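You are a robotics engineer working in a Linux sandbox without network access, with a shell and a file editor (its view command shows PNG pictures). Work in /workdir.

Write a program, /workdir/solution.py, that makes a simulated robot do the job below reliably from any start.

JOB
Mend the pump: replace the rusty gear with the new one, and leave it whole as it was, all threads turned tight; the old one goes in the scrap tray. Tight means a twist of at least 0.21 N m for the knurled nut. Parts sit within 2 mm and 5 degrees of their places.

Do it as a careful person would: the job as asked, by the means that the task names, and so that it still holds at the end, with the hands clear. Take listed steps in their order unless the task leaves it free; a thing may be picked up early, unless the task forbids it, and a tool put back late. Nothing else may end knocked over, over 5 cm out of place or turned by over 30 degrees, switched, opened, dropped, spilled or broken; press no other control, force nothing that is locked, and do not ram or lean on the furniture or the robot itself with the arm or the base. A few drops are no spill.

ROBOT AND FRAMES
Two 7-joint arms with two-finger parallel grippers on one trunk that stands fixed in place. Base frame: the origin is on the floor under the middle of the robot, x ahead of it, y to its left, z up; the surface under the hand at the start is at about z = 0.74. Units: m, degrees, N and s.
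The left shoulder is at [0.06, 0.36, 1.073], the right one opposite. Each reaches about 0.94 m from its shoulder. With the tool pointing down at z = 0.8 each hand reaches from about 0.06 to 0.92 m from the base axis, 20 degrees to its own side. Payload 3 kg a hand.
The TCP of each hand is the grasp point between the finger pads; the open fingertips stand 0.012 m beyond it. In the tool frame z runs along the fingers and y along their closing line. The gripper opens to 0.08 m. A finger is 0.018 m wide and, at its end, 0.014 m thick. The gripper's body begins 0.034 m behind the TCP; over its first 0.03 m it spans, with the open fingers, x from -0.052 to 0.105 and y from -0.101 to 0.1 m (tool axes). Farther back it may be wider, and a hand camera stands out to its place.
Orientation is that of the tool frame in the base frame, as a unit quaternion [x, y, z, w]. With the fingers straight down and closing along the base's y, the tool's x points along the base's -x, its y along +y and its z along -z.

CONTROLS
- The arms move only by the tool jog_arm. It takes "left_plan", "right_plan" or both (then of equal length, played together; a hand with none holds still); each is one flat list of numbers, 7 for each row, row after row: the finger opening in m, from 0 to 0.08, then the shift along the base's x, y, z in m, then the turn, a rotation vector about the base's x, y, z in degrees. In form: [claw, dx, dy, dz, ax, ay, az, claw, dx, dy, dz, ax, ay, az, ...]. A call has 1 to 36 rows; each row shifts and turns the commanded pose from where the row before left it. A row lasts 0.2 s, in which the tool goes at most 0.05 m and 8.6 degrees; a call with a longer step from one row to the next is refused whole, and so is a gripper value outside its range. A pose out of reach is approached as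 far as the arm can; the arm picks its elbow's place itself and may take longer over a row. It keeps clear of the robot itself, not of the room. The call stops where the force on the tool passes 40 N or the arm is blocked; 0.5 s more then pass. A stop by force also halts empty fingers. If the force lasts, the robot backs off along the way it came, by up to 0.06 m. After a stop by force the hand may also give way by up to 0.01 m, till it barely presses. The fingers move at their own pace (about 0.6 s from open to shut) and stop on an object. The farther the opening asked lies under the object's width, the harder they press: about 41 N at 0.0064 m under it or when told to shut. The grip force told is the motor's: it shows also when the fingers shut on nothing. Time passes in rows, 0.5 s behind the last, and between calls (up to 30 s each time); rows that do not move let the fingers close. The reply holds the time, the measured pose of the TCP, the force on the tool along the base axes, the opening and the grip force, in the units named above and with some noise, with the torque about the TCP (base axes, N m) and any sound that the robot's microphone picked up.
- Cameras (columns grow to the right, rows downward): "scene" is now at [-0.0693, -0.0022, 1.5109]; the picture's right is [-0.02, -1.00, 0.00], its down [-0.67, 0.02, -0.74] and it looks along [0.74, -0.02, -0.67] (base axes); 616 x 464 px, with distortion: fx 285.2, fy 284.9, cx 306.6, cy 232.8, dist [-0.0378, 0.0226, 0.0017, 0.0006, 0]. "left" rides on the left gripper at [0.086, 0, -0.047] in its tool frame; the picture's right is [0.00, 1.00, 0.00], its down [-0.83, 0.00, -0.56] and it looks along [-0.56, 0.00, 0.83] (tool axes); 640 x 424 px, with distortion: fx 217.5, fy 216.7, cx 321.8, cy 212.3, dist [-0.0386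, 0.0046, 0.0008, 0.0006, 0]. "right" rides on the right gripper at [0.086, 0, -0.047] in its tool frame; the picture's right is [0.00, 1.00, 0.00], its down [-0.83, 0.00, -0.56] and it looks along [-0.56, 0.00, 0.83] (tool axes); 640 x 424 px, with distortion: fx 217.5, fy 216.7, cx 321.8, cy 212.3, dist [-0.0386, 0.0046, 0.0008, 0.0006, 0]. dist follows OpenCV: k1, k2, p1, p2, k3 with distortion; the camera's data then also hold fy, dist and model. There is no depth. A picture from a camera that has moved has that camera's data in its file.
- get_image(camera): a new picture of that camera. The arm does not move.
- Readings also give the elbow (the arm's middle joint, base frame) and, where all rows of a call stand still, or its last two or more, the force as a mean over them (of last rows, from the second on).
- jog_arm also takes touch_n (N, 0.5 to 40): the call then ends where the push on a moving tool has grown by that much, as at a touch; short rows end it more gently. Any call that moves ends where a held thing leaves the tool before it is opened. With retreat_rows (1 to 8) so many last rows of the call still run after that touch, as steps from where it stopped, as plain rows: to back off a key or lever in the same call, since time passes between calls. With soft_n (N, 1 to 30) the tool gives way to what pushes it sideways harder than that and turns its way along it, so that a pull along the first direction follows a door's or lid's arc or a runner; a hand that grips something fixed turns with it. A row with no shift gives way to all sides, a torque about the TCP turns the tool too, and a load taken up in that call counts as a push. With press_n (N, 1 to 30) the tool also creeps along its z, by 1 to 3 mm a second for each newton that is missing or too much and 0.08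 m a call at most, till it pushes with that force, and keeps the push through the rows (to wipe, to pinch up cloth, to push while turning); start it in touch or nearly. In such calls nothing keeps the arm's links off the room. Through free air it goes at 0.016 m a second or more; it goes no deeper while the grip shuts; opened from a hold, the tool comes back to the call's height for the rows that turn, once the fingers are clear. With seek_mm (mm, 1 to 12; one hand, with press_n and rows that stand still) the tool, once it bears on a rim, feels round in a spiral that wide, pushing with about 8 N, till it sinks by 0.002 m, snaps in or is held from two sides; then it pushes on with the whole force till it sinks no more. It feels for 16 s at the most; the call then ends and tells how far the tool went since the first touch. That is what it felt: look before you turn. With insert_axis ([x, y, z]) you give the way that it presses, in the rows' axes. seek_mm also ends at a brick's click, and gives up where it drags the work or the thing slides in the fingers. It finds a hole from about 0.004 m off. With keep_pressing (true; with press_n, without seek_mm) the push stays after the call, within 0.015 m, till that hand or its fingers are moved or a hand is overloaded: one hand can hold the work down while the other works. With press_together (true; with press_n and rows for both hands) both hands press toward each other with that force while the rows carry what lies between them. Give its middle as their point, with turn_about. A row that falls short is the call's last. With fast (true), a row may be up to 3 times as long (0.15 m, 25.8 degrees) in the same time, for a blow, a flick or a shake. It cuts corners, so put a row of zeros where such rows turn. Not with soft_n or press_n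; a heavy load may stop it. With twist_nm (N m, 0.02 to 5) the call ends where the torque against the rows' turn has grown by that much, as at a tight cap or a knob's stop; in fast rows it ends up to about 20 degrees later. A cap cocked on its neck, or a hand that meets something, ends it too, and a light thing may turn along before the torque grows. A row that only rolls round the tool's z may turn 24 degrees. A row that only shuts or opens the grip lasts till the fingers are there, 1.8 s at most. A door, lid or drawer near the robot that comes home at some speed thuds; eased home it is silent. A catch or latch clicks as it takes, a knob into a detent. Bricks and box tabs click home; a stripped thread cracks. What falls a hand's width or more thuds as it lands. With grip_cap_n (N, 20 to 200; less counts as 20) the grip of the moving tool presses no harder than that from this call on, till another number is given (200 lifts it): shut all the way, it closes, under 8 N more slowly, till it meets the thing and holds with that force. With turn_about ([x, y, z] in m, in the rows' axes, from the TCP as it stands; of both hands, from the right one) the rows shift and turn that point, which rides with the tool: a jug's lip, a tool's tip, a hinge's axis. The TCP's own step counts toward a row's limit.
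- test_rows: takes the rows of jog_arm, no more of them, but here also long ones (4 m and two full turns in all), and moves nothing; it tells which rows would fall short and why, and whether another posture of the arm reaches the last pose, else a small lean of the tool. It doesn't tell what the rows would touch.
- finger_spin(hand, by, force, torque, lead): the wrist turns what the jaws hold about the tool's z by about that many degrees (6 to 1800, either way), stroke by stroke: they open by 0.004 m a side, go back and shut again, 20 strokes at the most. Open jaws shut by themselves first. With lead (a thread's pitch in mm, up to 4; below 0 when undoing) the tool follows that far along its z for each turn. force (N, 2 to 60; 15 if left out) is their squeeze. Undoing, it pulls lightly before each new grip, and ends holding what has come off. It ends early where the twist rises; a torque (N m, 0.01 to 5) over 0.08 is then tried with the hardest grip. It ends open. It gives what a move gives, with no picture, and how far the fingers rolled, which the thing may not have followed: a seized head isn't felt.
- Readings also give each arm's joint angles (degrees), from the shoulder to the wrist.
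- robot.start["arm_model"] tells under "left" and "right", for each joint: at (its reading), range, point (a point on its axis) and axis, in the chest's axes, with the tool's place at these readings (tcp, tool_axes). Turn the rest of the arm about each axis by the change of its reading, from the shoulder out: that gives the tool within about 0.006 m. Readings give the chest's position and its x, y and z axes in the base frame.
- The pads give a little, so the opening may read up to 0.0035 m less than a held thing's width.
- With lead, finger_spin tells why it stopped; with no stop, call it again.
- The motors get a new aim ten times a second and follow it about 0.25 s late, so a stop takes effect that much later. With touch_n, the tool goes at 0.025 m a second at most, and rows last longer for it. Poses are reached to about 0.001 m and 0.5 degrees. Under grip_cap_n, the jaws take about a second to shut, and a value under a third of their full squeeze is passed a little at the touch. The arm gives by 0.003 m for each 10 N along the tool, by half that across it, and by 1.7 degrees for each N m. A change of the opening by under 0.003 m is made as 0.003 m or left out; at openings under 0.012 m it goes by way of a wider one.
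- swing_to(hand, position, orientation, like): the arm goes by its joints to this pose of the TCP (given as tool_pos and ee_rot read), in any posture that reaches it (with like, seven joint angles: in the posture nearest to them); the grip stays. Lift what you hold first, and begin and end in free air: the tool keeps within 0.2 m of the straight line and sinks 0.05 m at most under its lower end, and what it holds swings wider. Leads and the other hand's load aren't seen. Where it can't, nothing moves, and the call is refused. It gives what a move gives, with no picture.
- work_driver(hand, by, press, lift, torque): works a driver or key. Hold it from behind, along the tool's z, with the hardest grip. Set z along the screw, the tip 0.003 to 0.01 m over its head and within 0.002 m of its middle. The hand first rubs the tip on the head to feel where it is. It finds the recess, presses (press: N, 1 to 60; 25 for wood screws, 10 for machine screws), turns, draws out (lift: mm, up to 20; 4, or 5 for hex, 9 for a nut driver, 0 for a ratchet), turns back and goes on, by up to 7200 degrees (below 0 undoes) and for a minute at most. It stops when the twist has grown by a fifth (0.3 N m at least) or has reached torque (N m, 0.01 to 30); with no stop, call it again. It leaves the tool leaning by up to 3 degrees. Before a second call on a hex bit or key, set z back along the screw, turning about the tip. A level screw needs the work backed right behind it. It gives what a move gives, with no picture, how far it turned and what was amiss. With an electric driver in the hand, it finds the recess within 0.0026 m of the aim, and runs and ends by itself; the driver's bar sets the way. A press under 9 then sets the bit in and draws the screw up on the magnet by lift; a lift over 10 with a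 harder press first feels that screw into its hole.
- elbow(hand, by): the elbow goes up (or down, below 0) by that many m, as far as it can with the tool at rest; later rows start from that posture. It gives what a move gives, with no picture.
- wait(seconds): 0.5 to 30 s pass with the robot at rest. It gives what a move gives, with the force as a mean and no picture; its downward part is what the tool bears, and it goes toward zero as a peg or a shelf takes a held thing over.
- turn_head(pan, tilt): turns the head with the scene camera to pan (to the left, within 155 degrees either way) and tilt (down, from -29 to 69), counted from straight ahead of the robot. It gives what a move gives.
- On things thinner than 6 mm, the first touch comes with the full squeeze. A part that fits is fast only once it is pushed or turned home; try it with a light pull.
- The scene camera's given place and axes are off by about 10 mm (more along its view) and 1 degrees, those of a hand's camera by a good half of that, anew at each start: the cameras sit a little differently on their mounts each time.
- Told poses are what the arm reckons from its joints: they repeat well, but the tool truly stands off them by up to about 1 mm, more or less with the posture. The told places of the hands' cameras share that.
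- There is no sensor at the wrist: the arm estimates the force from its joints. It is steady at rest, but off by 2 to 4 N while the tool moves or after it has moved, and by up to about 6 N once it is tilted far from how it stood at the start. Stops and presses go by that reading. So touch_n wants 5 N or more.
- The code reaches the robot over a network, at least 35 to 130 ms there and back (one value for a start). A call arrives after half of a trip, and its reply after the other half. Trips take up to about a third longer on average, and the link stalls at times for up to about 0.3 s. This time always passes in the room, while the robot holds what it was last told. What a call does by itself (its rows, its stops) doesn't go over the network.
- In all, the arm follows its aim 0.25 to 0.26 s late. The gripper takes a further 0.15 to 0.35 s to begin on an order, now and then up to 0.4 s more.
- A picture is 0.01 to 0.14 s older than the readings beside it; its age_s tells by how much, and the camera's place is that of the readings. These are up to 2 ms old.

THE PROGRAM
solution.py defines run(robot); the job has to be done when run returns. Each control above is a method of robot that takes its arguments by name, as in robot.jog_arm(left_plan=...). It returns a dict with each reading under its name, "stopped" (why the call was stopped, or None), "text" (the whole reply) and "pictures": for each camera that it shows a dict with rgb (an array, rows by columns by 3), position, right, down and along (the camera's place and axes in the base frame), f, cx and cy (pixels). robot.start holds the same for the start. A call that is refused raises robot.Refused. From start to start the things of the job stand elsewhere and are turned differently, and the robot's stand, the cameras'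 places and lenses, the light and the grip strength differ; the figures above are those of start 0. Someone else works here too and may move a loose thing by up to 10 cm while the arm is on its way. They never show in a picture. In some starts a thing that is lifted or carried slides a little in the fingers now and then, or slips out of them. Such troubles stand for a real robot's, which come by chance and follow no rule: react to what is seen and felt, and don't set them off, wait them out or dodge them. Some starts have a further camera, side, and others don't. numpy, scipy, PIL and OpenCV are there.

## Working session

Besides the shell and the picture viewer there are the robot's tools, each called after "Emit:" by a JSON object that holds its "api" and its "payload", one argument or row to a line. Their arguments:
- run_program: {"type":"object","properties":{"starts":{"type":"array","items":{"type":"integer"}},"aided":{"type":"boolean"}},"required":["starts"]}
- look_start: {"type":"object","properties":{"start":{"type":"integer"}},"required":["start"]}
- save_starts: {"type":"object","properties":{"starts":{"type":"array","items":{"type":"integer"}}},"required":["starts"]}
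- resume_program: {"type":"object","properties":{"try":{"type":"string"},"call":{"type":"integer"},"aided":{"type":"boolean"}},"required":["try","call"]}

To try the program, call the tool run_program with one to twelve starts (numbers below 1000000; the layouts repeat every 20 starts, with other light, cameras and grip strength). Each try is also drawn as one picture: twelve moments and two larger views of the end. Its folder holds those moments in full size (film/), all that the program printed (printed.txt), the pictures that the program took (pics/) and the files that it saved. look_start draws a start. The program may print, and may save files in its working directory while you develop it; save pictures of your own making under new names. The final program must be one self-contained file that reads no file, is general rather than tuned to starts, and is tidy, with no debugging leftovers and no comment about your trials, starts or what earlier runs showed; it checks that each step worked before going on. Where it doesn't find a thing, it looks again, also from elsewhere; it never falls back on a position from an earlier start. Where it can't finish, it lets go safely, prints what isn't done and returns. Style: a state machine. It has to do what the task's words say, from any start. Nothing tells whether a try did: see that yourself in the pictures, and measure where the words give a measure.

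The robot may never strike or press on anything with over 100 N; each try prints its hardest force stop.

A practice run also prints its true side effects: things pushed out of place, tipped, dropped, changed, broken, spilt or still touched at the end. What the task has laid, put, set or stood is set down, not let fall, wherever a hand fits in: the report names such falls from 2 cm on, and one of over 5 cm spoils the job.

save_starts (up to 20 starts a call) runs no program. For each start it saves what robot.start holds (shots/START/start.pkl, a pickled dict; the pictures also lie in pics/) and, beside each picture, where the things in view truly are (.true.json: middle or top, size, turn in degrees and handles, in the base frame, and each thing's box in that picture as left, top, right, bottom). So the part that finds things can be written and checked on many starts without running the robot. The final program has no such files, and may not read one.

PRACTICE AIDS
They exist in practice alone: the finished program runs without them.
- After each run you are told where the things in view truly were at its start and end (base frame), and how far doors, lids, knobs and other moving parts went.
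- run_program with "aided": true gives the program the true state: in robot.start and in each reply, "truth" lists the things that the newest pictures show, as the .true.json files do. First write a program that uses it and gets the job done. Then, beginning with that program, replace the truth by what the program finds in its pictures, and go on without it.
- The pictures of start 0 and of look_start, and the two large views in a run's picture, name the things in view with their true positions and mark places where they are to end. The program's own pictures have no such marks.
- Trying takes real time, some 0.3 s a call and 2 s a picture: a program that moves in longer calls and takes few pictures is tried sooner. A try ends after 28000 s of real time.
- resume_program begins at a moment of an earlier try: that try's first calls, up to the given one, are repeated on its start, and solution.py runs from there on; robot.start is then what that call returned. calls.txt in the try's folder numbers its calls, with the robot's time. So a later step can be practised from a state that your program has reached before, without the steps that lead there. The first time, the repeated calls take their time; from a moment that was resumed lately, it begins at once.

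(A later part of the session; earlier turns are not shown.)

```bash
cd /workdir; cat src/e_things.py
```

```text
# ----------------------------------------------------------------------------
# Things: how they look, how they may lie, and how they can be gripped
# ----------------------------------------------------------------------------

# Hues are redness and blueness against the table's, with a tolerance.
STEEL, TEAL, BRASS = ((0, 0), 0.1), ((-0.6, -0.06), 0.36), ((0.3, -0.8), 0.4)
RUST, RED, WOOD = ((0.42, -0.2), 0.28), ((1.1, -0.1), 0.5), ((0.25, -0.47), 0.17)

# How far a fit may move a thing along and about the axes.
ON_A_LEVEL, ANY_WAY = (0.004, 0.004, 1e-5, 0.01, 0.01, 4), (0.004, 0.004, 0.003, 3, 3, 6)
# The same for a thing in the fingers, in the tool's axes.
SNUGLY = (MM, 0.5 * MM, MM, 0.1, 0.05, 2)
SLID, SWUNG = (0.003, MM, 0.003, 0.1, 0.05, 2), (0.003, MM, 0.003, 0.1, 4, 2)


class Thing:
    """A loose thing.

    `rests` are the tilts that it can lie at, `steps` those from which it settles to a lower rest.
    `period` is its symmetry.
    """

    rests, steps = (0,), ()
    berth = None    # where it is best parked

    def __init__(self, name, shape, size, look, period, seat=None):
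        self.name, self.shape, self.size, self.look, self.period = name, shape, size * MM, look, period
        self.pose = self.seat = seat

    @property
    def middle(self):
        return carry(self.pose, self.shape.middle)

    @property
    def on_pump(self):
        """Whether it is in or over its seat."""
        return self.pose is not None and norm((self.pose - self.seat)[:2, 3]) < 8 * MM

    @property
    def seated(self):
        return self.on_pump and self.matches(self.pose, self.seat)

    @property
    def entry(self):
        """The pose to which it goes down by itself."""
        return self.seat

    def matches(self, pose, wanted):
        miss = (pose - wanted)[:3, 3]
        return norm(miss[:2]) < 2 * MM and abs(miss[2]) < 1.3 * MM and self.askew(pose, wanted) < 3

    def askew(self, pose, wanted):
        return twist_between(pose, wanted)

    def alike(self, pose):
        """The poses that are as good as this one."""
        return [pose]

    def spun(self, pose):
        """The poses that it may have been turned to by a touch."""
        return [pose @ turn(z=a) for a in (0, -3, 3)]

    def perches(self):
        """The poses in which it may sit in its seat, or part of the way in."""
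        return [pose @ shift(z=z * MM) for pose in self.spun(self.seat) for z in range(0, 36, 2)]

    def may_enter(self, grip):
        """Whether it can be put in its seat from this pose in the tool frame."""
        return True

    def mask(self, view):
        return view.hue_within(*self.look) & ~view.bare

    def likeness(self, views, pose, blockers):
        """How well the views show it at this pose, by its edges and its hue."""
        skin, hits = carry(pose, self.shape.skin), []
        for view in views:
            x, y = view.pixels(skin[view.sees(skin, [*view.hand, *blockers])]).astype(int).T
            hits.extend(view.hue_within(*self.look)[y, x])
        return agreement(views, self.shape, pose, blockers) * min(1, 2.5 * sum(hits) / (len(hits) + 1))

    def fits(self, views, poses, reach, blockers):
        """The likeliest poses near the given ones."""
        return best_fits(views, self.shape, poses, reach, ANY_WAY, blockers)

    def checked(self, view, blockers):
        """Its pose, moved a little on its level to where a view shows it."""
        return best_fits([view], self.shape, [self.pose], 0.006, ON_A_LEVEL, blockers)[0]

    def lying(self, point, yaw, tilt=0.0, spin=0.0):
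        """Its pose at rest on a level, with its middle above a point of that level."""
        T = turn(z=yaw) @ turn(y=tilt) @ turn(z=spin)
        lowest = carry(T, self.shape.skin)[:, 2].min() if tilt else 0
        return placed(T, point - [*carry(T, self.shape.middle)[:2], lowest])

    def rest_poses(self, point):
        poses = []
        for tilt in self.rests:
            yaws = np.arange(0, 360, 12.0) if tilt % 180 else np.arange(0, self.period, 5.0)
            poses += [self.lying(point, yaw, tilt, self.period / 2) for yaw in yaws]
        return poses

    def tumbled(self, views, points, pump):
        """Sets of poses at any tilt near points of the levels that it may have fallen on."""
        return []

    def set_poses(self, tilt, grip):
        """The poses in which a hand with this grip may set it down, with its middle over the origin."""
        spin = 90 - bearing(grip[1, :3])
        return [self.lying(np.zeros(3), yaw, tilt, spin + flip)
                for flip in ((0, 180) if tilt else (0,)) for yaw in np.arange(0, 360, 30.0)]


class Box(Thing):
    """The tray or the block. Its edges are soft, so it is known by the patch of its hue."""

    def evidence(self, view, blockers):
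        """For each pixel: 1 if it has the hue, 0 if it may be hidden, else -1."""
        hidden = np.any([view.silhouette(shape, T) for shape, T in [*view.hand, *blockers]], axis=0)
        return np.where(self.mask(view), 1, hidden - 1).astype(np.float32)

    def likeness(self, views, pose, blockers):
        hits = misses = 0
        for view in views:
            evidence, inside = self.evidence(view, blockers), view.silhouette(self.shape, pose)
            border = cv2.dilate(inside, np.ones((25, 25))) > inside
            hits += (evidence[inside > 0] > 0).sum()
            misses += (evidence[inside > 0] < 0).sum() + (evidence[border] > 0).sum()
        return (hits / (hits + misses + 50)) ** 3

    def fits(self, views, poses, reach, blockers):
        evidence = [self.evidence(view, blockers) for view in views]
        return [covering(views, evidence, self.shape, pose, (0, 1, 5)) for pose in poses[::9]]

    def checked(self, view, blockers):
        return self.pose


class Grasp:
    """A way to take a thing: the tool in the thing's frame, and the width that it closes on."""

    def __init__(self, tool, width, slack, drawback):
        self.tool, self.drawback = tool, drawback
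        self.width, self.opening = width * MM, (width + slack) * MM


class Flange(Thing):
    """The cover or the wear plate, taken across its width."""

    def __init__(self, name, shape, look, period, seat, grip_height, rests):
        super().__init__(name, shape, 80, look, period, seat)
        self.grip_height, self.rests = grip_height, rests

    def grasps(self):
        return [Grasp(stance((x * MM, 0, (self.grip_height + higher) * MM), yaw), 58, slack,
                      abs(x) + 30 * higher)
                for x in (0, -20, 20, -40, 40) for yaw in (0, 180) for higher, slack in ((0, 20), (2, 10))]

    def tumbled(self, views, points, pump):
        evidence = []
        for view in views:
            mask, body = self.mask(view), view.silhouette(BODY, pump) > 0
            on_body = np.where(mask, 0.15 if self.look is TEAL else 1, -0.4)
            evidence.append(np.where(body, on_body, 2 * mask - 1).astype(np.float32))
        ways = [turn(z=yaw) @ turn(x=tilt) for yaw in range(0, self.period, 180) for tilt in self.rests]
        for point in points:
            for yaw in range(0, 180, 45):
                pose = covering(views, evidence, self.shape, self.lying(point, yaw), range(6))
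                middle = shift(*self.shape.middle)
                yield [pose @ middle @ way @ turn(z=a) @ inverse(middle) for way in ways for a in (0, -2, 2)], 0.008


class Round(Thing):
    """A gear or a nut, taken across its axis, with the closing line level if that is in reach."""

    def holds(self, slant):
        """Height, width and slack of its grips, for a tool at this angle to its axis."""
        raise NotImplementedError

    def askew(self, pose, wanted):
        return angle_between(pose[:3, 2], wanted[:3, 2])

    def tumbled(self, views, points, pump):
        tilts = [(yaw, tilt) for tilt in range(6, 180, 12)
                 for yaw in np.arange(0, 360, 12 / math.sin(math.radians(tilt)))]
        for point in points:
            yield [self.lying(point, yaw, tilt, spin) for yaw, tilt in tilts for spin in self.spins], 0.025

    def grasps(self):
        axis = self.pose[:3, 2]
        if norm(axis[:2]) < 0.15:
            ways = [(yaw, 0) for yaw in range(0, 360, 15)]
        else:
            ways = [(bearing(axis) + yaw, roll) for yaw in (0, 180) for roll in (0, -16, 16)]
        found = []
        for yaw, roll in ways:
            for lean in np.arange(-55, 56, 5.0) if axis[2] < 0.99 else np.arange(-50, 51, 10.0):
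                tool = turn(z=roll) @ inverse(self.pose) @ stance((0, 0, 0), yaw) @ turn(y=lean)
                slant = angle_between(tool[:3, 2], -UP)
                back = shift(z=-3.5 * MM * (slant > 30))
                found += [Grasp(placed(tool, height * MM * UP) @ back, width, slack,
                                abs(lean) + slant + 8 * abs(roll))
                          for height, width, slack in self.holds(slant)]
        return found


class Gear(Round):
    rests, spins = (0, 43, 90, 127, 180), (0, TOOTH / 2)
    wheel = shift(z=24.5 * MM)

    def __init__(self, name, look, seat):
        super().__init__(name, GEAR, 45, look, TOOTH, seat)

    def holds(self, slant):
        a = math.radians(slant)
        by_shaft = [(36.8 + (12 - 3.5 * (slant > 30)) * math.cos(a) + 9 * math.sin(a), 14, 16)] * (slant <= 90)
        return by_shaft + ([(24.5, 44, 16)] if tilt_of(self.pose) > 20 else [])

    def likeness(self, views, pose, blockers):
        """A gear on its side shows only some of its edges: its faces are in the shade."""
        return super().likeness(views, pose, blockers) * (1.45 if 25 < tilt_of(pose) < 155 else 1)

    def fits(self, views, poses, reach, blockers):
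        """A gear on its side looks much the same end for end, so it is tried both ways."""
        found = super().fits(views, poses, reach, blockers)
        flip = self.wheel @ turn(x=180) @ inverse(self.wheel)
        return found + [pose @ flip for pose in found if abs(tilt_of(pose) - 90) < 20]

    def alike(self, pose):
        return [pose @ turn(z=k * TOOTH) for k in range(TEETH)]

    def spun(self, pose):
        return [pose @ turn(z=a * TOOTH / 7) for a in range(-3, 4)]

    def perches(self):
        """It may also hang askew in the mouth of its pocket."""
        tips = [self.wheel @ turn(z=yaw) @ turn(y=tilt) @ turn(z=spin) @ inverse(self.wheel)
                for tilt in (10, 19, 28) for yaw in range(0, 360, 20) for spin in self.spins]
        return super().perches() + [self.seat @ shift(z=z * MM) @ tip for z in (12, 17, 22) for tip in tips]

    def may_enter(self, grip):
        """Its teeth and its axis are known well enough only if it was taken upright, from above."""
        return tilt_of(self.pose) < 10 and angle_between(grip[:3, 2], -UP) < 24


class Nut(Round):
    rests, steps, spins = (0, 73, 90, 180), (112,), (0,)

    def __init__(self, name, seat):
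        super().__init__(name, NUT, 28, STEEL, 5.0, seat)
        self.tight, self.jammed = True, False

    @property
    def entry(self):
        return self.seat @ shift(z=THREAD)

    def upright_on_stud(self):
        """Its pose, set right on the stud's axis."""
        height = np.clip((self.pose - self.seat)[2, 3], 0, THREAD + 3 * MM)
        return self.seat @ shift(z=height) @ turn(z=bearing(self.pose[:3, 0]) - bearing(self.seat[:3, 0]))

    def holds(self, slant):
        return [(23.5, 28, 11)] + ([(5.5, 16, 20)] if slant > 110 else [])

    def alike(self, pose):
        return [pose @ turn(z=a) for a in np.arange(0, 360, 15.0)]

    def spun(self, pose):
        return [pose]

    def may_enter(self, grip):
        return norm(grip[:2, 3]) < 0.012 and angle_between(grip[:3, 2], -UP) < 6
```

```bash
cd /workdir; cat src/f_hand.py src/g_bench.py
```

```text
# ----------------------------------------------------------------------------
# A hand
# ----------------------------------------------------------------------------

OPEN = 0.08
SWING = 7.2     # degrees a row
MOST_LEAN = 58


class Trouble(Exception):
    """A step did not go as it should."""


class OutOfReach(Trouble):
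    """The arm did not get to where it was sent."""


def eased(length):
    """The shares of a way, row by row, that is `length` rows long at full pace."""
    count = 1
    while True:
        pace = np.minimum(np.minimum(np.arange(count) + 1, count - np.arange(count)), 3) / 3
        if pace.sum() >= length:
            return np.cumsum(pace) / pace.sum()
        count += 1


class Hand:
    """An arm with its gripper and camera.

    `aim` is where the tool was last sent, `offset` how far it stands off the pose that it tells.
    """

    def __init__(self, robot, name):
        self.robot, self.name, self.readings = robot, name, robot.start
        model = robot.start["arm_model"][name]
        self.shoulder = robot.start["chest position"] + np.dot(model["point"][0], robot.start["chest axes"])
        rolls = -np.dot(model["axis"][6], model["tool_axes"][2]) * np.array(model["range"][6])
        self.mid_roll, self.roll_span = rolls.mean(), np.ptp(rolls) / 2 - 9
        self.mount = Mount(inverse(self.told) @ camera_pose(self.picture()))
        self.aim, self.offset, self.claw = self.told, np.zeros(3), OPEN
        self.load = self.grip = None

    def reading(self, key):
        return self.readings[f"{self.name}_{key}"]

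    @property
    def gap(self):
        return self.reading("finger_gap")

    @property
    def told(self):
        T = shift(*self.reading("tool_pos"))
        T[:3, :3] = Rotation.from_quat(self.reading("ee_rot")).as_matrix()
        return T

    @property
    def pose(self):
        return shift(*self.offset) @ self.told

    def correct(self, error, views):
        """Takes note that the tool truly stands, and stood in the views, so much farther on."""
        self.offset, self.aim = self.offset + error, shift(*error) @ self.aim
        for view in views:
            view.tool = shift(*error) @ view.tool

    def picture(self):
        return self.robot.get_image(camera=self.name)["pictures"][self.name]

    def look(self):
        return View(self.picture(), self.mount, self.pose[:3, 3], self.gap)

    # What the arm can do

    def mid_yaw(self, position):
        return bearing(position - self.shoulder) + self.mid_roll

    def yaws(self, position, step):
        """The yaws that the wrist can take at a position."""
        count = round(2 * self.roll_span / step) + 1
        return self.mid_yaw(position) + np.linspace(1 - self.roll_span, self.roll_span - 1, count)

    def yaw_of(self, tool):
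        """The yaw of a tool pose, counted the way the wrist has to roll to it."""
        middle = self.mid_yaw(tool[:3, 3])
        return middle + wrapped(bearing(-(turn(*-lean_of(tool)) @ tool)[:3, 0]) - middle)

    def wrist(self, tool):
        along = tool[:3, 2]
        back = tool[:3, 3] - 0.21 * along
        inward = self.shoulder - back
        inward -= along * (inward @ along)
        return back + 0.088 * inward / norm(inward)

    def reaches(self, tool):
        lean = norm(lean_of(tool))
        return (lean < MOST_LEAN and 0.27 < norm(self.wrist(tool) - self.shoulder) < 0.705
                and abs(self.yaw_of(tool) - self.mid_yaw(tool[:3, 3])) < self.roll_span - lean / 2)

    def parts(self, tool, gap):
        """The hand's solids at a pose, each with the room that it needs at its sides."""
        return [(PALM, tool, 6 * MM), *[(*finger, 3 * MM) for finger in fingers(tool, gap)],
                (WRIST, shift(*self.wrist(tool)), 0)]

    def fits(self, tool, gap, obstacles, margin=0.0):
        """Whether the hand can be at a pose with an opening."""
        return self.reaches(tool) and obstacles.leave_room(self.parts(tool, gap), margin)

    def way(self, start, end, step=0.04, swing=SWING):
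        """The poses, row by row, of a straight move."""
        a, b = (np.r_[T[:3, 3], self.yaw_of(T), lean_of(T)] for T in (start, end))
        length = max(norm((b - a)[:3]) / step, norm((b - a)[3:]) / swing)
        return [stance(c[:3], c[3], c[4:]) for c in a + np.outer(eased(length), b - a)]

    def path(self, poses, **pace):
        """The poses, row by row, from the aim through these, with a rest at each."""
        return [pose for start, end in zip([self.aim, *poses], poses)
                for pose in (*self.way(start, end, **pace), end)]

    def rows(self, path):
        return [[self.claw, *(b - a)[:3, 3], *rotation_vector(b @ inverse(a))]
                for a, b in zip([self.aim, *path], path)]

    def plan(self, rows):
        return {f"{self.name}_plan": [float(number) for row in rows for number in row]}

    def can_pass(self, *poses):
        rows = self.rows(self.path(poses, step=1.0, swing=100.0))
        return "fall short" not in self.robot.test_rows(**self.plan(rows))["text"]

    # Moves

    def jog(self, rows, **stops):
        """Plays rows. Returns whether they ran to their end, and not to one of the stops."""
        for k in range(0, len(rows), 36):
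            self.readings = self.robot.jog_arm(**self.plan(rows[k:k + 36]), **stops)
            why = self.readings["stopped"]
            if why:
                self.aim = self.pose
                if "asked" in why or ("touch_n" in stops and "force" in why):
                    return False
                raise Trouble(f"the {self.name} hand {why}")
        return True

    def follow(self, path, **stops):
        rows, self.aim = self.rows(path), path[-1]
        return self.jog(rows, **stops)

    def move(self, *poses, step=0.04, swing=SWING, **stops):
        """Leads the tool through the poses. Returns whether it got there without a stop."""
        return self.follow(self.path(poses, step=step, swing=swing), **stops)

    def go_along(self, path):
        """Follows a path through free air, and makes sure of being at its end."""
        end = path[-1]
        for _ in range(2):
            self.follow(path)
            if distance(self.pose, end) < 2.5 * MM and twist_between(self.pose, end) < 1.2:
                return
            self.aim = self.pose
            if distance(self.pose, end) > 0.015:
                break
            path = self.path([end], step=0.015)
        raise OutOfReach(f"the {self.name} hand does not get where it is sent")

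    @property
    def is_wound_up(self):
        """Whether the upper arm has rolled so far that joints may come to their ends."""
        return abs(self.reading("joint angles")[2]) > 60

    def unwind(self, tool):
        """Swings the arm to a pose in free air, in the posture that it had at first."""
        self.readings = self.robot.swing_to(
            hand=self.name, position=tool[:3, 3].tolist(),
            orientation=Rotation.from_matrix(tool[:3, :3]).as_quat().tolist(),
            like=[float(angle) for angle in self.robot.start[f"{self.name}_joint angles"]])
        self.aim = self.pose

    def go(self, *poses, **pace):
        self.go_along(self.path(poses, **pace))

    def settle(self):
        """Takes up the last bit by which the arm misses its aim."""
        for _ in range(4):
            miss = (self.pose - self.aim)[:3, 3]
            if norm(miss[:2]) < 0.4 * MM and abs(miss[2]) < 0.8 * MM:
                break
            self.jog([[self.claw, *-0.7 * miss, 0, 0, 0]])

    def seek(self):
        """Presses the load down and feels round for its hole. Returns whether it sank."""
        height = self.pose[2, 3]
        still = [[self.claw] + [0] * 6] * 2
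        self.readings = self.robot.jog_arm(**self.plan(still), press_n=12, seek_mm=3, insert_axis=[0, 0, -1])
        self.aim = self.pose
        return self.pose[2, 3] < height - 1.5 * MM

    def set_fingers(self, *openings):
        """Takes the fingers through the openings; a jolt on the way is no reason to give up."""
        self.claw, rows = openings[-1], [[opening] + [0] * 6 for opening in openings]
        try:
            self.jog(rows)
        except Trouble:
            self.jog(rows)

    def let_go(self, opening):
        """Takes the push off what is held, and opens."""
        self.load = None
        if distance(self.pose, self.aim) > 0.7 * MM:
            self.move(self.pose)
        self.set_fingers(opening)
# ----------------------------------------------------------------------------
# What is known of the bench, and what can be done there
# ----------------------------------------------------------------------------

TABLE_Z = 0.74              # about; the pump's foot tells it exactly
USUAL, SURE, DOUBTFUL, LIKELY, HINT = 0.56, 0.5, 0.38, 0.3, 0.2     # degrees of likeness
MARGIN = 0.015              # the room that a travelling hand keeps


def pump_near(views, poses, reach):
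    """The whole pump's likeliest pose near one of these."""
    found = best_fits(views, PUMP, poses, reach, [0.01, 0.01, 0.002, 0.01, 0.01, 4], count=3)
    return max(found, key=lambda pose: agreement(views, PUMP, pose))


def spot_pump(view):
    """The whole pump's pose from one view, or None."""
    middle = view.on_level(view.centre, TABLE_Z + 0.05)
    for point in spots([view], [view.hue_within(*TEAL)], middle, 0.6, 0.09, ())[:4]:
        poses = [shift(*at_height(point, TABLE_Z)) @ turn(z=yaw) for yaw in range(0, 360, 5)]
        pump = pump_near([view], poses, 0.04)
        if agreement([view], PUMP, pump) > LIKELY:
            return pump
    return None


def calibrate(views, pump):
    """Fits a camera's mount and the pump's pose to views from several sides. Returns that pose."""
    mount, start = views[0].mount, views[0].mount.pose
    spread = np.array([0.003] * 3 + [0.7] * 3 + [0.005] * 3 + [2])

    def moved(x):
        mount.pose = nudged(start, x)
        return nudged(pump, np.r_[x[6:9], 0, 0, x[9]])

    def corners(poses):
        return np.ravel([view.pixels(carry(pose, PUMP.corners[::8])) for view, pose in zip(views, poses)])

    def scene(x):
        pose = moved(x)
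        return [(view, PUMP, pose, view.hand) for view in views] + pads_in(views[0])

    shown = corners([pump_near([view], [pump @ turn(z=a) for a in range(-4, 5, 2)], 0.025) for view in views])
    rough = least_squares(lambda u: np.r_[(corners([moved(u * spread)] * len(views)) - shown) / 6, u],
                          np.zeros(10), loss="soft_l1").x * spread
    found = moved(fit(scene, rough, spread, (5, 4, 3, 2, 1.5)))
    return max(found, found @ turn(z=180), key=lambda pose: agreement(
        views, SHAFT, pose @ shift(GEAR_X * MM, 0, GEAR_Z * MM), [(PUMP, pose)]))


def set_grey(view, pump):
    """Takes the table's hue in a camera from a ring round the pump."""
    ring = np.c_[np.r_[circle(0.13, corners=60), circle(0.15, corners=60)], np.zeros(120)]
    ring = carry(pump, ring)
    x, y = view.pixels(ring[view.sees(ring, [*view.hand, (PUMP, pump)])]).astype(int).T
    view.mount.grey = np.median(view.raw_hue[y, x], axis=0)


def nearest_views(views, point):
    """The three nearest views that have a point in sight."""
    views = [view for view in views if view.sees(point[None], view.hand)[0]]
    return sorted(views, key=lambda view: norm(view.camera[:3, 3] - point))[:3]


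class Obstacles:
    """Points on everything that a hand has to keep off."""

    def __init__(self, solids, table):
        self.solid_points = np.concatenate([carry(T, shape.skin) for shape, T in solids])
        self.points, self.level = np.r_[self.solid_points, table.bank], table.z

    @cached_property
    def plan_view(self):
        return cKDTree(self.solid_points[:, :2])

    def room_at(self, points):
        """How far each of the points is from the solids, seen from above."""
        return self.plan_view.query(points[:, :2])[0]

    def leave_room(self, parts, margin=0.0):
        if any(carry(T, shape.skin)[:, 2].min() < self.level + margin for shape, T, _ in parts):
            return False
        for shape, T, widened in parts:
            near = self.points[norm(self.points - T[:3, 3], axis=1) < shape.radius + 2 * (margin + widened)]
            if len(near) and shape.distances(carry(inverse(T), near), widened).min() < margin:
                return False
        return True


class Bench:
    """The pump, its parts and the things round it. A new bench has the pump whole."""

    def __init__(self, pump):
        def seat(x, z):
            return pump @ shift(x * MM, 0, z * MM)

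        self.pump, self.table = pump, TableMap(pump[:3, 3])
        self.drive = seat(GEAR_X, GEAR_Z) @ turn(z=180)
        self.rusty = Gear("rusty gear", RUST, seat(-GEAR_X, GEAR_Z) @ turn(z=180))
        self.new = Gear("new gear", STEEL, self.rusty.seat)
        self.new.pose = None
        self.plate = Flange("wear plate", PLATE, BRASS, 180, seat(0, PLATE_Z), 13.6, (0,))
        self.cover = Flange("cover", COVER, TEAL, 360, seat(0, COVER_Z), 15.5, (0, 180))
        self.nuts = [Nut("far nut", seat(-STUD_X, NUT_Z)), Nut("shaft-side nut", seat(STUD_X, NUT_Z))]
        self.tray, self.block = Box("tray", TRAY, 110, RED, 180), Box("block", BLOCK, 65, WOOD, 180)
        self.parts = [self.rusty, self.new, self.plate, self.cover, *self.nuts]
        self.things = [*self.parts, self.tray, self.block]
        # Parked in a row in front of the pump, no part has to be carried over another.
        for part, y in zip((self.plate, self.cover, *self.nuts), (0.09, -0.09, -0.23, -0.3)):
            part.berth = pump[:3, 3] + (-0.145, y, 0)

    def solids(self, without=None):
        return [(CASING, self.pump), (SHAFT, self.drive)] + [
            (thing.shape, thing.pose) for thing in self.things
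            if thing is not without and thing.pose is not None]

    def obstacles(self, without=None):
        return Obstacles(self.solids(without), self.table)

    def is_scrapped(self, pose):
        """Whether a gear at this pose is in the tray."""
        return self.tray.pose is not None and bool(
            (abs(carry(inverse(self.tray.pose) @ pose, GEAR.middle)) < (0.068, 0.053, 0.04)).all())

    def is_in_the_way(self, part):
        """Whether a part is on the pump, or leans against it."""
        skin = carry(inverse(self.pump) @ part.pose, part.shape.skin)
        return bool((BODY.distances(skin[skin[:, 2] > 0.045] * (1, 1, 0) + 0.03 * UP) < 0.025).any())

    def is_done(self, part):
        if part is self.rusty:
            return self.is_scrapped(part.pose)
        return part.seated and (part not in self.nuts or part.tight)

    # Finding things

    def leads(self, thing, views):
        """Points on the table at which the views show something like the thing."""
        level = self.pump[:3, 3] + thing.shape.middle[2] * UP
        found = spots(views, [thing.mask(view) for view in views], level, 0.6, thing.size,
                      self.solids(thing))
        return [p for p in found if self.table.room_at(circle(thing.size, *p[:2])).max() > 0.01]

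    def levels_at(self, point, without):
        """A point on each of the levels that a thing may lie on near this point, the nearest first."""
        tops = [(self.table.z, 0.0)]
        for shape, T in [(BODY, self.pump), (BASE, self.pump), *self.solids(without)[2:]]:
            skin = carry(T, shape.skin)
            top = skin[:, 2].min() + 4 * MM if shape is TRAY else np.quantile(skin[:, 2], 0.75)
            if shape not in (GEAR, NUT):
                tops.append((top, norm((skin - point)[:, :2], axis=1).min()))
        tops = sorted((gap > 5 * MM, -z) for z, gap in tops if gap < 0.025)
        return [at_height(point, -z) for _, z in tops[:3]]

    def guesses(self, thing, views, point):
        """Sets of poses that a thing near this point may have, and how far they may be off."""
        if thing.pose is not None and norm((thing.middle - point)[:2]) < 0.02:
            yield thing.spun(thing.pose), 0.008
        if thing.seat is not None and norm((thing.seat[:3, 3] - point)[:2]) < 0.03:
            yield thing.perches(), 0.004
        points = self.levels_at(point, thing)
        for level in points:
            yield thing.rest_poses(level), 0.015 + thing.size / 3
        yield from thing.tumbled(views, points, self.pump)

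    def is_possible(self, thing, pose):
        """Whether a thing can be at a pose: not sunk in the table or the pump, nor where its twin is."""
        skin = carry(inverse(self.pump) @ pose, thing.shape.skin)
        in_pocket = (np.hypot(skin[:, 0] + GEAR_X * MM, skin[:, 1]) < 0.028) & (skin[:, 2] > 0.015)
        return (skin[:, 2].min() > -3 * MM and (in_pocket | (BODY.distances(skin) > -6 * MM)).all()
                and not any(shape is thing.shape and distance(T, pose) < 0.012
                            for shape, T in self.solids(thing)))

    def identify(self, thing, views, point):
        """The likeliest pose of a thing near a point in the views, with its likeness."""
        blockers, best, found = self.solids(thing), 0, None
        for poses, reach in self.guesses(thing, views, point):
            to_beat = best * 1.15
            for pose in thing.fits(views, poses, reach, blockers):
                likeness = thing.likeness(views, pose, blockers)
                if likeness > max(best, to_beat) and self.is_possible(thing, pose):
                    best, found = likeness, pose
            if best > SURE:
                break
        return found, best

    def note(self, thing, pose):
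        """Takes note of a thing's pose; if that is all but flat on the table, as exactly so."""
        if thing.pose is not None and thing.period == 180 and twist_between(pose, thing.pose) > 90:
            pose = pose @ turn(z=180)
        if tilt_of(pose) < 2.5 and abs(pose[2, 3] - self.table.z) < 2 * MM:
            pose = thing.lying(at_height(carry(pose, thing.shape.middle), self.table.z), bearing(pose[:3, 0]))
        thing.pose = pose

    def confirm(self, thing, view):
        """Checks in one view that a thing is still where it was found, and refines its place."""
        blockers = self.solids(thing)
        pose = thing.checked(view, blockers)
        there = thing.likeness([view], pose, blockers) > LIKELY
        if there:
            thing.pose = pose
        return there

    def in_fingers(self, thing, view, grip):
        """The pose of a held thing in a view, and its likeness. It may have slid or swung."""
        blockers, axes = self.solids(thing), view.tool[:3, (0, 2)].T

        def fitted(grips, reach, spread):
            found = search([view], thing.shape, [view.tool @ grip for grip in grips], reach, axes, blockers)
            poses = [refined([view], thing.shape, pose, spread, blockers, view.tool) for _, pose in found[:4]]
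            return max(((thing.likeness([view], pose, blockers), pose) for pose in poses), key=first)

        as_taken = fitted([grip], 0.002, SNUGLY)[0]
        slides = [shift(x * MM, 0, z * MM) for x in range(-10, 11, 5) for z in range(-3, 19, 3)]
        likeness, pose = fitted([slide @ spun for slide in slides for spun in thing.spun(grip)], 0.004, SLID)
        if max(as_taken, likeness) < SURE:
            swings = [turn(y=way * angle) @ grip for angle in (3, 8, 15, 22, 30) for way in (1, -1)]
            rival, swung = fitted([slide @ swing for slide in slides for swing in swings], 0.004, SWUNG)
            # One view cannot tell a slight swing from a slight slide.
            if rival > likeness + 0.05 and norm((swung - pose)[:3, 2]) * thing.shape.radius > 4 * MM:
                likeness, pose = rival, swung
        return (pose, likeness) if likeness > as_taken + 0.08 else (view.tool @ grip, as_taken)

    def error_in(self, view):
        """How far the tool truly stood off its pose in a view, by where the casing shows."""
        if norm((view.tool - self.pump)[:2, 3]) < 0.11 and distance(view.camera, self.pump) < 0.26:
            blockers = self.solids()[1:]
            shown = refined([view], CASING, self.pump, [MM] * 3 + [0.01] * 3, blockers)
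            length = Trace(view, CASING, shown, [*view.hand, *blockers]).weights.sum()
            if length > 450 and agreement([view], CASING, shown, blockers) > DOUBTFUL:
                return (self.pump - shown)[:3, 3]
        return np.zeros(3)

    def read_teeth(self, view, blockers):
        """Turns the new gear's seat so that its teeth go between the drive gear's."""
        blockers = [(CASING, self.pump), *blockers]
        drive = best_fits([view], DRIVE_GEAR, self.new.spun(self.drive), 0.0015,
                          [0.001, 0.001, 1e-5, 0.01, 0.01, 5], blockers)[0]
        if agreement([view], DRIVE_GEAR, drive, blockers) > LIKELY:
            turned = wrapped(bearing(drive[:3, 0]) - bearing(self.drive[:3, 0]), TOOTH)
            self.drive, self.new.seat = self.drive @ turn(z=turned), self.new.seat @ turn(z=-turned)

    def viewpoint(self, hand, point, earlier, lowest, without):
        """A tool pose from which the camera sees a point well, from a side that is new."""
        inward = at_height(hand.shoulder - point, 0)
        options = []
        for back in (0, 0.04, 0.08, 0.13, 0.2):
            for height in lowest + np.array([0, 0.03, 0.07, 0.12, 0.2]):
                position = point + back * inward / norm(inward) + height * UP
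                for yaw in hand.yaws(position, 25):
                    tool = stance(position, yaw)
                    camera = tool @ hand.mount.pose
                    ray = point - camera[:3, 3]
                    apart = min([40] + [angle_between(ray, point - v.camera[:3, 3]) for v in earlier])
                    aside = max(angle_between(ray, camera[:3, 2]) - 20, 0)
                    roll = abs(yaw - hand.yaw_of(hand.aim))
                    options.append((300 * norm(ray) + aside - apart + roll / 25, tool, camera[:3, 3]))
        obstacles = self.obstacles()
        solids = [(shape, T) for shape, T in self.solids(without)
                  if shape.distances(carry(inverse(T), point[None]))[0] > 0]
        for _, tool, eye in sorted(options, key=first):
            if hand.fits(tool, OPEN, obstacles, MARGIN):
                if not any(shape.hides(carry(inverse(T), point[None]), carry(inverse(T), eye))[0]
                           for shape, T in solids):
                    return tool
        return None

    # Places and grasps

    def are_free(self, points, obstacles, radius=0.0):
        """Which of the points have bare table and no solid round them."""
        return ((self.table.room_at(points) > radius + 0.02)
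                & (obstacles.room_at(points) > radius + 0.04))

    def parking(self, thing, hands, near=None):
        """Free points on the table within reach of the hands, near a point or the thing's berth."""
        points = self.table.cells[::3, ::3].reshape(-1, 3)
        for hand in hands:
            points = points[abs(norm((points - hand.shoulder)[:, :2], axis=1) - 0.54) < 0.19]
        points = points[self.are_free(points, self.obstacles(thing), thing.size / 2)]
        if thing is not self.new and self.new.pose is not None:
            points = points[norm(points - self.new.middle, axis=1) > thing.shape.radius + 0.09]
        best, chosen = next(point for point in (near, thing.berth, thing.middle) if point is not None), []
        for point in points[np.argsort(norm(points - best, axis=1))]:
            if len(chosen) < 14 and all(norm(point - other) > 0.035 for other in chosen):
                chosen.append(point)
        return chosen

    def drag_for(self, thing, hands):
        """A hand, its tool pose on top of a thing, and the shift by which it can draw that clear."""
        obstacles, skin = self.obstacles(thing), carry(thing.pose, thing.shape.skin)
        top = at_height(thing.middle, skin[norm((skin - thing.middle)[:, :2], axis=1) < 0.015, 2].max())
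        least_room = min(obstacles.room_at(skin).min() - MM, 5 * MM)
        tools = []
        for lean in (0, 12, 24, 36):
            for hand in hands:
                outward = at_height(top - hand.shoulder, 0)
                axis = np.cross(outward, UP)[:2] / norm(outward)
                tools += [(hand, stance(top, yaw, lean * axis) @ shift(z=-FINGERTIP))
                          for yaw in hand.yaws(top, 15)]
        ways = np.c_[np.concatenate([circle(length) for length in (0.035, 0.06, 0.09)]), np.zeros(84)]
        ways = ways[self.table.room_at(top + ways) > 0.01]
        span = np.min([norm((top + ways - hand.shoulder)[:, :2], axis=1) for hand in hands], axis=0)
        ease = np.minimum(obstacles.room_at(top + ways), 0.12) - 1.5 * np.maximum(abs(span - 0.55), 0.15)
        for way in ways[np.argsort(-ease)]:
            steps = [shift(*share * way) for share in np.linspace(0, 1, 9)]
            if all(obstacles.room_at(carry(step, skin)).min() >= least_room
                   and obstacles.leave_room([(thing.shape, step @ thing.pose, 0)], -4 * MM) for step in steps):
                for hand, tool in tools:
                    if all(hand.fits(step @ tool, 0.0, obstacles) for step in steps):
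                        return hand, tool, way
        raise Trouble(f"no hand can take or draw the {thing.name} as it lies")

    def in_tray(self):
        return [carry(self.tray.pose, np.array([x, y, 4]) * MM)
                for x, y in ((0, 0), (30, 0), (-30, 0), (30, 18), (-30, 18), (30, -18), (-30, -18))]
```

```bash
cd /workdir; cat src/h_worker.py; sed -n 1,250p src/i_job.py
```

```text
# ----------------------------------------------------------------------------
# The two hands at the bench: one works, the other waits aside
# ----------------------------------------------------------------------------

HIGH = TABLE_Z + 0.32       # a hand at this height passes over everything
SAG = 5 * MM                # more room under a load, which may slide down in the fingers


class Worker:
    """Travels and looks. `hands` has the hand that is nearer to the pump first."""

    def __init__(self, robot):
        self.hands = [Hand(robot, name) for name in ("right", "left")]
        self.hand = self.hands[0]
        self.bench, self.measured = None, False

    def above(self, tool, obstacles=None, gap=None):
        """The lowest pose over this one at which the hand, with its load, has room to travel."""
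        hand = self.hand
        obstacles = obstacles or self.bench.obstacles(hand.load)
        gap = gap or (hand.claw if hand.load is None else hand.gap)

        def has_room(pose):
            load = [] if hand.load is None else [(hand.load.shape, shift(z=-SAG) @ pose @ hand.grip, 0)]
            return obstacles.leave_room(hand.parts(pose, gap) + load, MARGIN)

        if has_room(tool):
            return tool
        low, high = tool[2, 3], max(tool[2, 3], HIGH)
        while high - low > 2 * MM:
            z = (low + high) / 2
            low, high = (low, z) if has_room(level_with(tool, z)) else (z, high)
        return level_with(tool, high)

    def travel(self, target):
        """Takes the hand to a pose, over what is in the way. A load is carried low and slowly."""
        hand, obstacles = self.hand, self.bench.obstacles(self.hand.load)
        step = 0.03 if hand.load is None else 0.018
        if hand.load is None and hand.is_wound_up:
            self.stand_aside(hand)
        way = [hand.aim, *hand.way(hand.aim, target, step)]
        if hand.load is not None:
            way[1:-1] = [level_with(pose, obstacles.level) for pose in way[1:-1]]
        heights = np.array([self.above(pose, obstacles)[2, 3] for pose in way])
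        rows = np.arange(len(way))
        heights = (heights - step * np.maximum(abs(rows - rows[:, None]) - 1, 0)).max(1)
        way = [level_with(pose, z) for pose, z in zip(way, heights)]
        hand.go_along([*hand.way(hand.aim, way[0], step), *way, *hand.way(way[-1], target, step), target])

    def look(self):
        """A view from where the working hand is. It sets the hand right by the pump, if that shows."""
        hand, view = self.hand, self.hand.look()
        if hand.load is not None:
            hand.load.pose = view.tool @ hand.grip
        if self.measured:
            hand.correct(self.bench.error_in(view), [view])
        return view

    def stand_aside(self, hand):
        """Takes an empty hand up and out to its own side, and unwinds the arm there."""
        aside = at_height(hand.shoulder + (0.33, math.copysign(0.2, hand.shoulder[1]), 0), HIGH)
        start, tool = hand.aim, stance(aside, 0)
        if distance(start, tool) > 0.01:
            inward = 0.12 * (aside - start[:3, 3]) / distance(start, tool)
            hand.move(shift(z=0.08) @ start, raised_to(shift(*inward) @ start, HIGH), tool)
        if hand.is_wound_up or distance(hand.pose, tool) > 0.01:
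            hand.unwind(tool)

    def take_over(self, hand):
        for other in self.hands:
            if other is not hand or other.is_wound_up:
                self.stand_aside(other)
        self.hand = hand

    def look_at(self, point, count, lowest=0.09, without=None, earlier=()):
        """Views of a point from new sides; fewer, if there is no room for them."""
        self.hand.claw, views = OPEN, []
        for _ in range(count):
            tool = self.bench.viewpoint(self.hand, point, [*earlier, *views], lowest, without)
            if tool is not None:
                with suppress(OutOfReach):
                    self.travel(tool)
                views.append(self.look())
        return [view for view in views if view.sees(point[None])[0]]

    def study(self, point, lowest, without, earlier=()):
        """Two views of a point, by the other hand if the point is far from this one."""
        def span(hand):
            return norm((point - hand.shoulder)[:2])

        nearer = min(self.hands, key=span)
        if span(self.hand) > min(0.82, span(nearer) + 0.25):
            self.take_over(nearer)
        return self.look_at(point, 2, lowest, without, earlier)

    def first_views(self):
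        """Views from where the hands stand, and then from high up all over the table."""
        views = [hand.look() for hand in self.hands]
        for view in views:
            mount_by_pads(view)
            view.mount.grey = np.median(view.raw_hue, axis=(0, 1))
        yield from views
        for hand in self.hands:
            self.take_over(hand)
            for x, y, yaw in ((0.45, 0.3, 0), (0.55, 0.1, 0), (0.55, 0.4, 0), (0.6, 0.2, 90), (0.6, 0.2, -90)):
                hand.go(raised_to(hand.aim, HIGH), stance((x, math.copysign(y, hand.shoulder[1]), HIGH), yaw))
                yield hand.look()

    def measure(self):
        """Measures the pump, both cameras and the table. Returns the views that it took."""
        pumps, views, self.measured = {}, {}, False
        for hand in reversed(self.hands):
            self.take_over(hand)
            pump = self.bench.pump
            own_side = pump[:3, 3] + (0, math.copysign(0.14, hand.shoulder[1]), 0)
            wide = self.look_at(own_side, 1, HIGH - TABLE_Z - 0.02)
            close = self.look_at(pump[:3, 3] + 0.115 * UP, 3, 0.05)
            if len(close) == 3:
                pump = calibrate(close, pump)
            clarity = hand.mount.clarity * agreement(close, PUMP, pump) / USUAL
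            if len(close) < 3 or clarity < 0.55:
                raise Trouble("the pump does not show from close by")
            set_grey(close[0], pump)
            pumps[hand], views[hand], hand.mount.clarity = pump, wide + close, min(clarity, 1.0)
        self.bench, self.measured = Bench(pumps[self.hand]), True
        for hand in self.hands:
            hand.correct((self.bench.pump - pumps[hand])[:3, 3], views[hand])
        return sum(views.values(), [])

    def lookouts(self):
        """Points from over which the whole table can be searched."""
        middle = self.bench.pump[:3, 3]
        return [middle + (x, y, 0.02) for y in (-0.14, 0.14, -0.38, 0.38) for x in (-0.12, 0.12)]

    def follow_lead(self, thing, point):
        """Looks for a thing near a point, and once more if in doubt. Returns if found, and the views."""
        bench = self.bench
        views = self.study(point, 0.08, thing)
        pose, likeness = bench.identify(thing, views, point) if views else (None, 0)
        if HINT < likeness < SURE:
            point = carry(pose, thing.shape.middle)
            views += self.study(point, 0.08, thing, views)
            pose, likeness = bench.identify(thing, views, point)
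        # Rust hardly stands out from the tray's red.
        found = likeness > DOUBTFUL or (likeness > HINT / 2 and thing is bench.rusty and bench.is_scrapped(pose))
        if found:
            bench.note(thing, pose)
            for view in views:
                bench.table.add(view, bench.solids())
        return found, views

    def find(self, thing, leads):
        """Finds a thing by the leads, then by what shows near them, then all over the table."""
        bench, lookouts, visited = self.bench, self.lookouts(), []
        while (leads or lookouts) and len(visited) < 12:
            if leads:
                point = leads.pop(0)
                found, views = self.follow_lead(thing, point)
                if found:
                    return
                visited.append(point)
            else:
                point = lookouts.pop(0)
                views = self.study(point, 0.16, thing)
            if views:
                leads += [p for p in bench.leads(thing, views) if norm((p - point)[:2]) < 0.25][:2]
            leads = [p for p in leads if all(norm((p - q)[:2]) > 0.015 for q in visited)]
        raise Trouble(f"the {thing.name} is not to be found")

    def look_at_load(self):
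        """Measures how the load sits in the fingers now. Returns the view, and whether it shows."""
        hand, thing = self.hand, self.hand.load
        view = self.look()
        pose, likeness = self.bench.in_fingers(thing, view, hand.grip)
        if likeness > LIKELY:
            hand.grip, thing.pose = inverse(view.tool) @ pose, pose
        return view, likeness > LIKELY
# ----------------------------------------------------------------------------
# The job, as a state machine
# ----------------------------------------------------------------------------

MOST_TROUBLES, MOST_ERRANDS = 14, 32
PRESS = 4 * MM              # how far the arm, which is springy, is sent into what it draws along
SNUG, FIRM = 0.25, 0.5      # twists (N m) that end the running down and the tightening of a nut
# How a part is moved aside, try after try: along the tool's x and y (mm), and a gear's turn.
NUDGES = ((0, 0, 0), (0, 0, 0), (0.8, 0, 5), (-0.8, 0, -5), (0, 0.7, 10), (0, -0.7, -10),
          (1.6, 0, 0), (-1.6, 0, 0))


class State(Enum):
    FIND_PUMP = auto()
    SURVEY = auto()
    CHOOSE = auto()
    LOCATE = auto()
    PLAN = auto()
    DRAG = auto()
    GRASP = auto()
    UNSCREW = auto()
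    LIFT = auto()
    CARRY = auto()
    LOWER = auto()
    SCREW = auto()
    TIGHTEN = auto()
    RELEASE = auto()
    RECOVER = auto()
    PUT_DOWN = auto()
    CLEAR = auto()
    END = auto()


class Goal(Enum):
    SEAT = "its seat"
    TRAY = "the tray"
    TABLE = "the table"


class Job(Worker):
    """Each state is the method of its name, which returns the next state.

    An errand takes one part to one goal: CHOOSE, LOCATE, PLAN, GRASP, (UNSCREW,) LIFT, CARRY,
    LOWER, (SCREW, TIGHTEN,) RELEASE, LOCATE. Trouble in any state leads to RECOVER.
    """

    def __init__(self, robot):
        super().__init__(robot)
        self.refusal = robot.Refused
        self.surveyed = False
        self.troubles = self.errands = self.misses = 0
        self.seen = set()               # the things that were found since anything was touched
        self.part = self.goal = self.grasp_used = self.target = None
        self.points, self.tilt = [], 0  # where and how the part may be set down
        self.blocked = []               # the tool poses that the fingers could not get to
        self.giving_up_load = False

    def run(self):
        state = State.FIND_PUMP
        while state is not State.END:
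            try:
                state = getattr(self, state.name.lower())()
            except (Trouble, ValueError, self.refusal) as trouble:
                print(f"Trouble in {state.name}: {trouble}")
                self.troubles += 1
                if state is State.CLEAR:
                    state = State.END
                else:
                    state = State.CLEAR if self.troubles > MOST_TROUBLES + 2 else State.RECOVER
        self.report()

    def report(self):
        if not self.surveyed:
            print("Not done: the pump could not be measured, and nothing was touched.")
            return
        undone = [part.name for part in self.bench.parts if not self.bench.is_done(part)]
        if undone:
            print("Not done: not in place, or not tight:", ", ".join(undone))
        else:
            print("Done: the new gear is in, the pump is whole and tight, the rusty gear is in the tray.")

    # Getting to know the bench

    def find_pump(self):
        for view in self.first_views():
            pump = spot_pump(view)
            if pump is not None:
                self.hands.sort(key=lambda hand: norm(pump[:3, 3] - hand.shoulder) + 0.04 * (hand.name == "left"))
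                self.bench = Bench(pump)
                set_grey(view, pump)
                self.bench.table.add(view, self.bench.solids())
                return State.SURVEY
        return State.CLEAR

    def survey(self):
        views, bench = self.measure(), self.bench
        for view in views:
            bench.table.add(view, bench.solids())
        for thing in (bench.tray, bench.block):
            for point in bench.leads(thing, views)[:3]:
                pose, likeness = bench.identify(thing, nearest_views(views, point), point)
                if likeness > LIKELY:
                    bench.note(thing, pose)
                    break
        bench.table = TableMap(bench.pump[:3, 3])
        for view in views:
            bench.table.add(view, bench.solids())
        self.find(bench.new, bench.leads(bench.new, views)[:3])
        self.surveyed = True
        return State.CHOOSE

    def choose(self):
        """Takes the first part that isn't where it belongs, or what has to come off before it."""
        bench = self.bench
        undone = [part for part in bench.parts if not bench.is_done(part)]
        if not undone or self.errands >= MOST_ERRANDS:
            return State.CLEAR
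        part = undone[0]
        covered = part not in bench.nuts and (part is not bench.rusty or bench.is_in_the_way(part))
        later = bench.parts[bench.parts.index(part) + 1:] if covered else []
        over = [other for other in later if bench.is_in_the_way(other)]
        if over:
            self.part, self.goal = over[-1], Goal.TABLE
        else:
            self.part, self.goal = part, Goal.TRAY if part is bench.rusty else Goal.SEAT
        return State.LOCATE if self.unseen() else State.PLAN

    def unseen(self):
        """What the errand needs and has not been seen since anything was touched."""
        needed = [self.part, self.bench.tray] if self.goal is Goal.TRAY else [self.part]
        return [thing for thing in needed if thing not in self.seen]

    def locate(self):
        for thing in self.unseen():
            self.find(thing, [] if thing.pose is None else [thing.middle])
            self.seen.add(thing)
        return State.CHOOSE

    # Planning an errand

    def choices(self, grip):
        """The sets of poses that the part may be taken to with a grip, the best set first."""
        part = self.part
        if self.goal is Goal.SEAT:
            return [part.alike(part.entry)] if part.may_enter(grip) else []
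        poses = [pose for pose in part.set_poses(self.tilt, grip)
                 if norm(lean_of(pose @ inverse(grip))) < MOST_LEAN]
        return ([shift(*point) @ pose for pose in poses] for point in self.points)

    def landing(self, hand, tool, grip, obstacles):
        """The pose to take the part to from a tool pose, or None."""
        part, parking = self.part, self.goal is Goal.TABLE

        def drawback(pose):
            if parking and self.tilt:
                # A part that is left lying points the way from which it is best set upright.
                return abs(wrapped(bearing(pose[:3, 2]) - self.hands[0].mid_yaw(pose[:3, 3])))
            yaw = hand.yaw_of(pose @ inverse(grip))
            screwing = self.goal is Goal.SEAT and part in self.bench.nuts
            return -yaw if screwing else abs(yaw - hand.yaw_of(tool))

        for poses in self.choices(grip):
            for pose in sorted(poses, key=drawback):
                if hand.fits(pose @ inverse(grip), self.grasp_used.opening, obstacles):
                    if not parking or self.bench.are_free(carry(pose, part.shape.skin), obstacles).all():
                        return pose
        return None

    def stages(self, obstacles):
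        """The goal, and then ways to bring the part into a better position on the table."""
        bench, part = self.bench, self.part
        tilt_now = tilt_of(part.pose)
        tilts = sorted(tilt for tilt in part.rests + part.steps if tilt < tilt_now + 15)
        if self.goal is Goal.SEAT:
            yield Goal.SEAT, [], 0
        if self.goal is Goal.TRAY:
            yield from ((Goal.TRAY, bench.in_tray(), tilt) for tilt in tilts)
        points = [] if self.goal is Goal.TABLE else bench.parking(part, self.hands)
        points = points or bench.parking(part, self.hands[:1])
        for tilt in tilts:
            if tilt:
                points = sorted(points, key=lambda point: -min(obstacles.room_at(point[None])[0], 0.12))
            if tilt > tilt_now - 10:
                points = [point for point in points if norm((point - part.middle)[:2]) > 0.05]
            yield Goal.TABLE, points, tilt

    def plan(self):
        """Finds a hand and a grasp that take the part to its goal, or a stage nearer to it."""
        part = self.part
        before, after, grasps = self.bench.obstacles(), self.bench.obstacles(part), {}
        for hand in self.hands:
            def cost(grasp):
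                return grasp.drawback + abs(hand.yaw_of(part.pose @ grasp.tool) - hand.yaw_of(hand.aim)) / 20

            grasps[hand] = [grasp for grasp in sorted(part.grasps(), key=cost)
                            if not self.is_blocked(part.pose @ grasp.tool)
                            and hand.fits(part.pose @ grasp.tool, grasp.opening, before)]
        self.errands += 1
        for self.goal, self.points, self.tilt in list(self.stages(after)):
            for hand in self.hands:
                for self.grasp_used in grasps[hand]:
                    if self.will_do(hand, after):
                        print(f"The {hand.name} hand takes the {part.name} to {self.goal.value}.")
                        return State.GRASP
        return State.DRAG

    def is_blocked(self, tool):
        """Whether the fingers met something when they last came down in about these places."""
        return any(distance(tool, other) < 8 * MM and abs(tool[:3, 1] @ other[:3, 1]) > 0.93
                   for other in self.blocked)

    def will_do(self, hand, obstacles):
        pick = self.part.pose @ self.grasp_used.tool
        landing = self.landing(hand, pick, inverse(self.grasp_used.tool), obstacles)
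        if landing is None:
            return False
        self.take_over(hand)
        return hand.can_pass(pick, landing @ self.grasp_used.tool)

    def drag(self):
        """Draws a part that cannot be taken as it lies toward free table, under the fingertips."""
        hand, tool, way = self.bench.drag_for(self.part, self.hands)
        print(f"The {hand.name} hand draws the {self.part.name} clear.")
        self.grasp_used = Grasp(inverse(self.part.pose) @ tool, width=0, slack=0, drawback=0)
        self.take_over(hand)
        self.travel(self.above(tool))
        self.seen.clear()
        hand.set_fingers(0.0)
        if hand.move(shift(z=-8 * MM) @ tool, step=0.003, touch_n=6):
            raise Trouble(f"the fingertips do not meet the {self.part.name}")
        pressing = shift(z=-PRESS) @ hand.pose
        hand.move(pressing, step=0.001)
        hand.move(shift(*way) @ pressing, step=0.003, touch_n=20)
        self.part.pose = shift(*at_height((hand.pose - pressing)[:3, 3], 0)) @ self.part.pose
        self.blocked = []
        return State.RELEASE

    # Taking, carrying and putting

    def grasp(self):
        hand, part, grasp = self.hand, self.part, self.grasp_used
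        hand.claw = grasp.opening
        self.travel(self.above(part.pose @ grasp.tool))
        self.seen.clear()
        if not self.bench.confirm(part, self.look()):
            print(f"The {part.name} is no longer where it was.")
            self.errands -= 0.5
            return State.LOCATE
        if part in self.bench.nuts and part.on_pump:
            part.pose = part.upright_on_stud()
```

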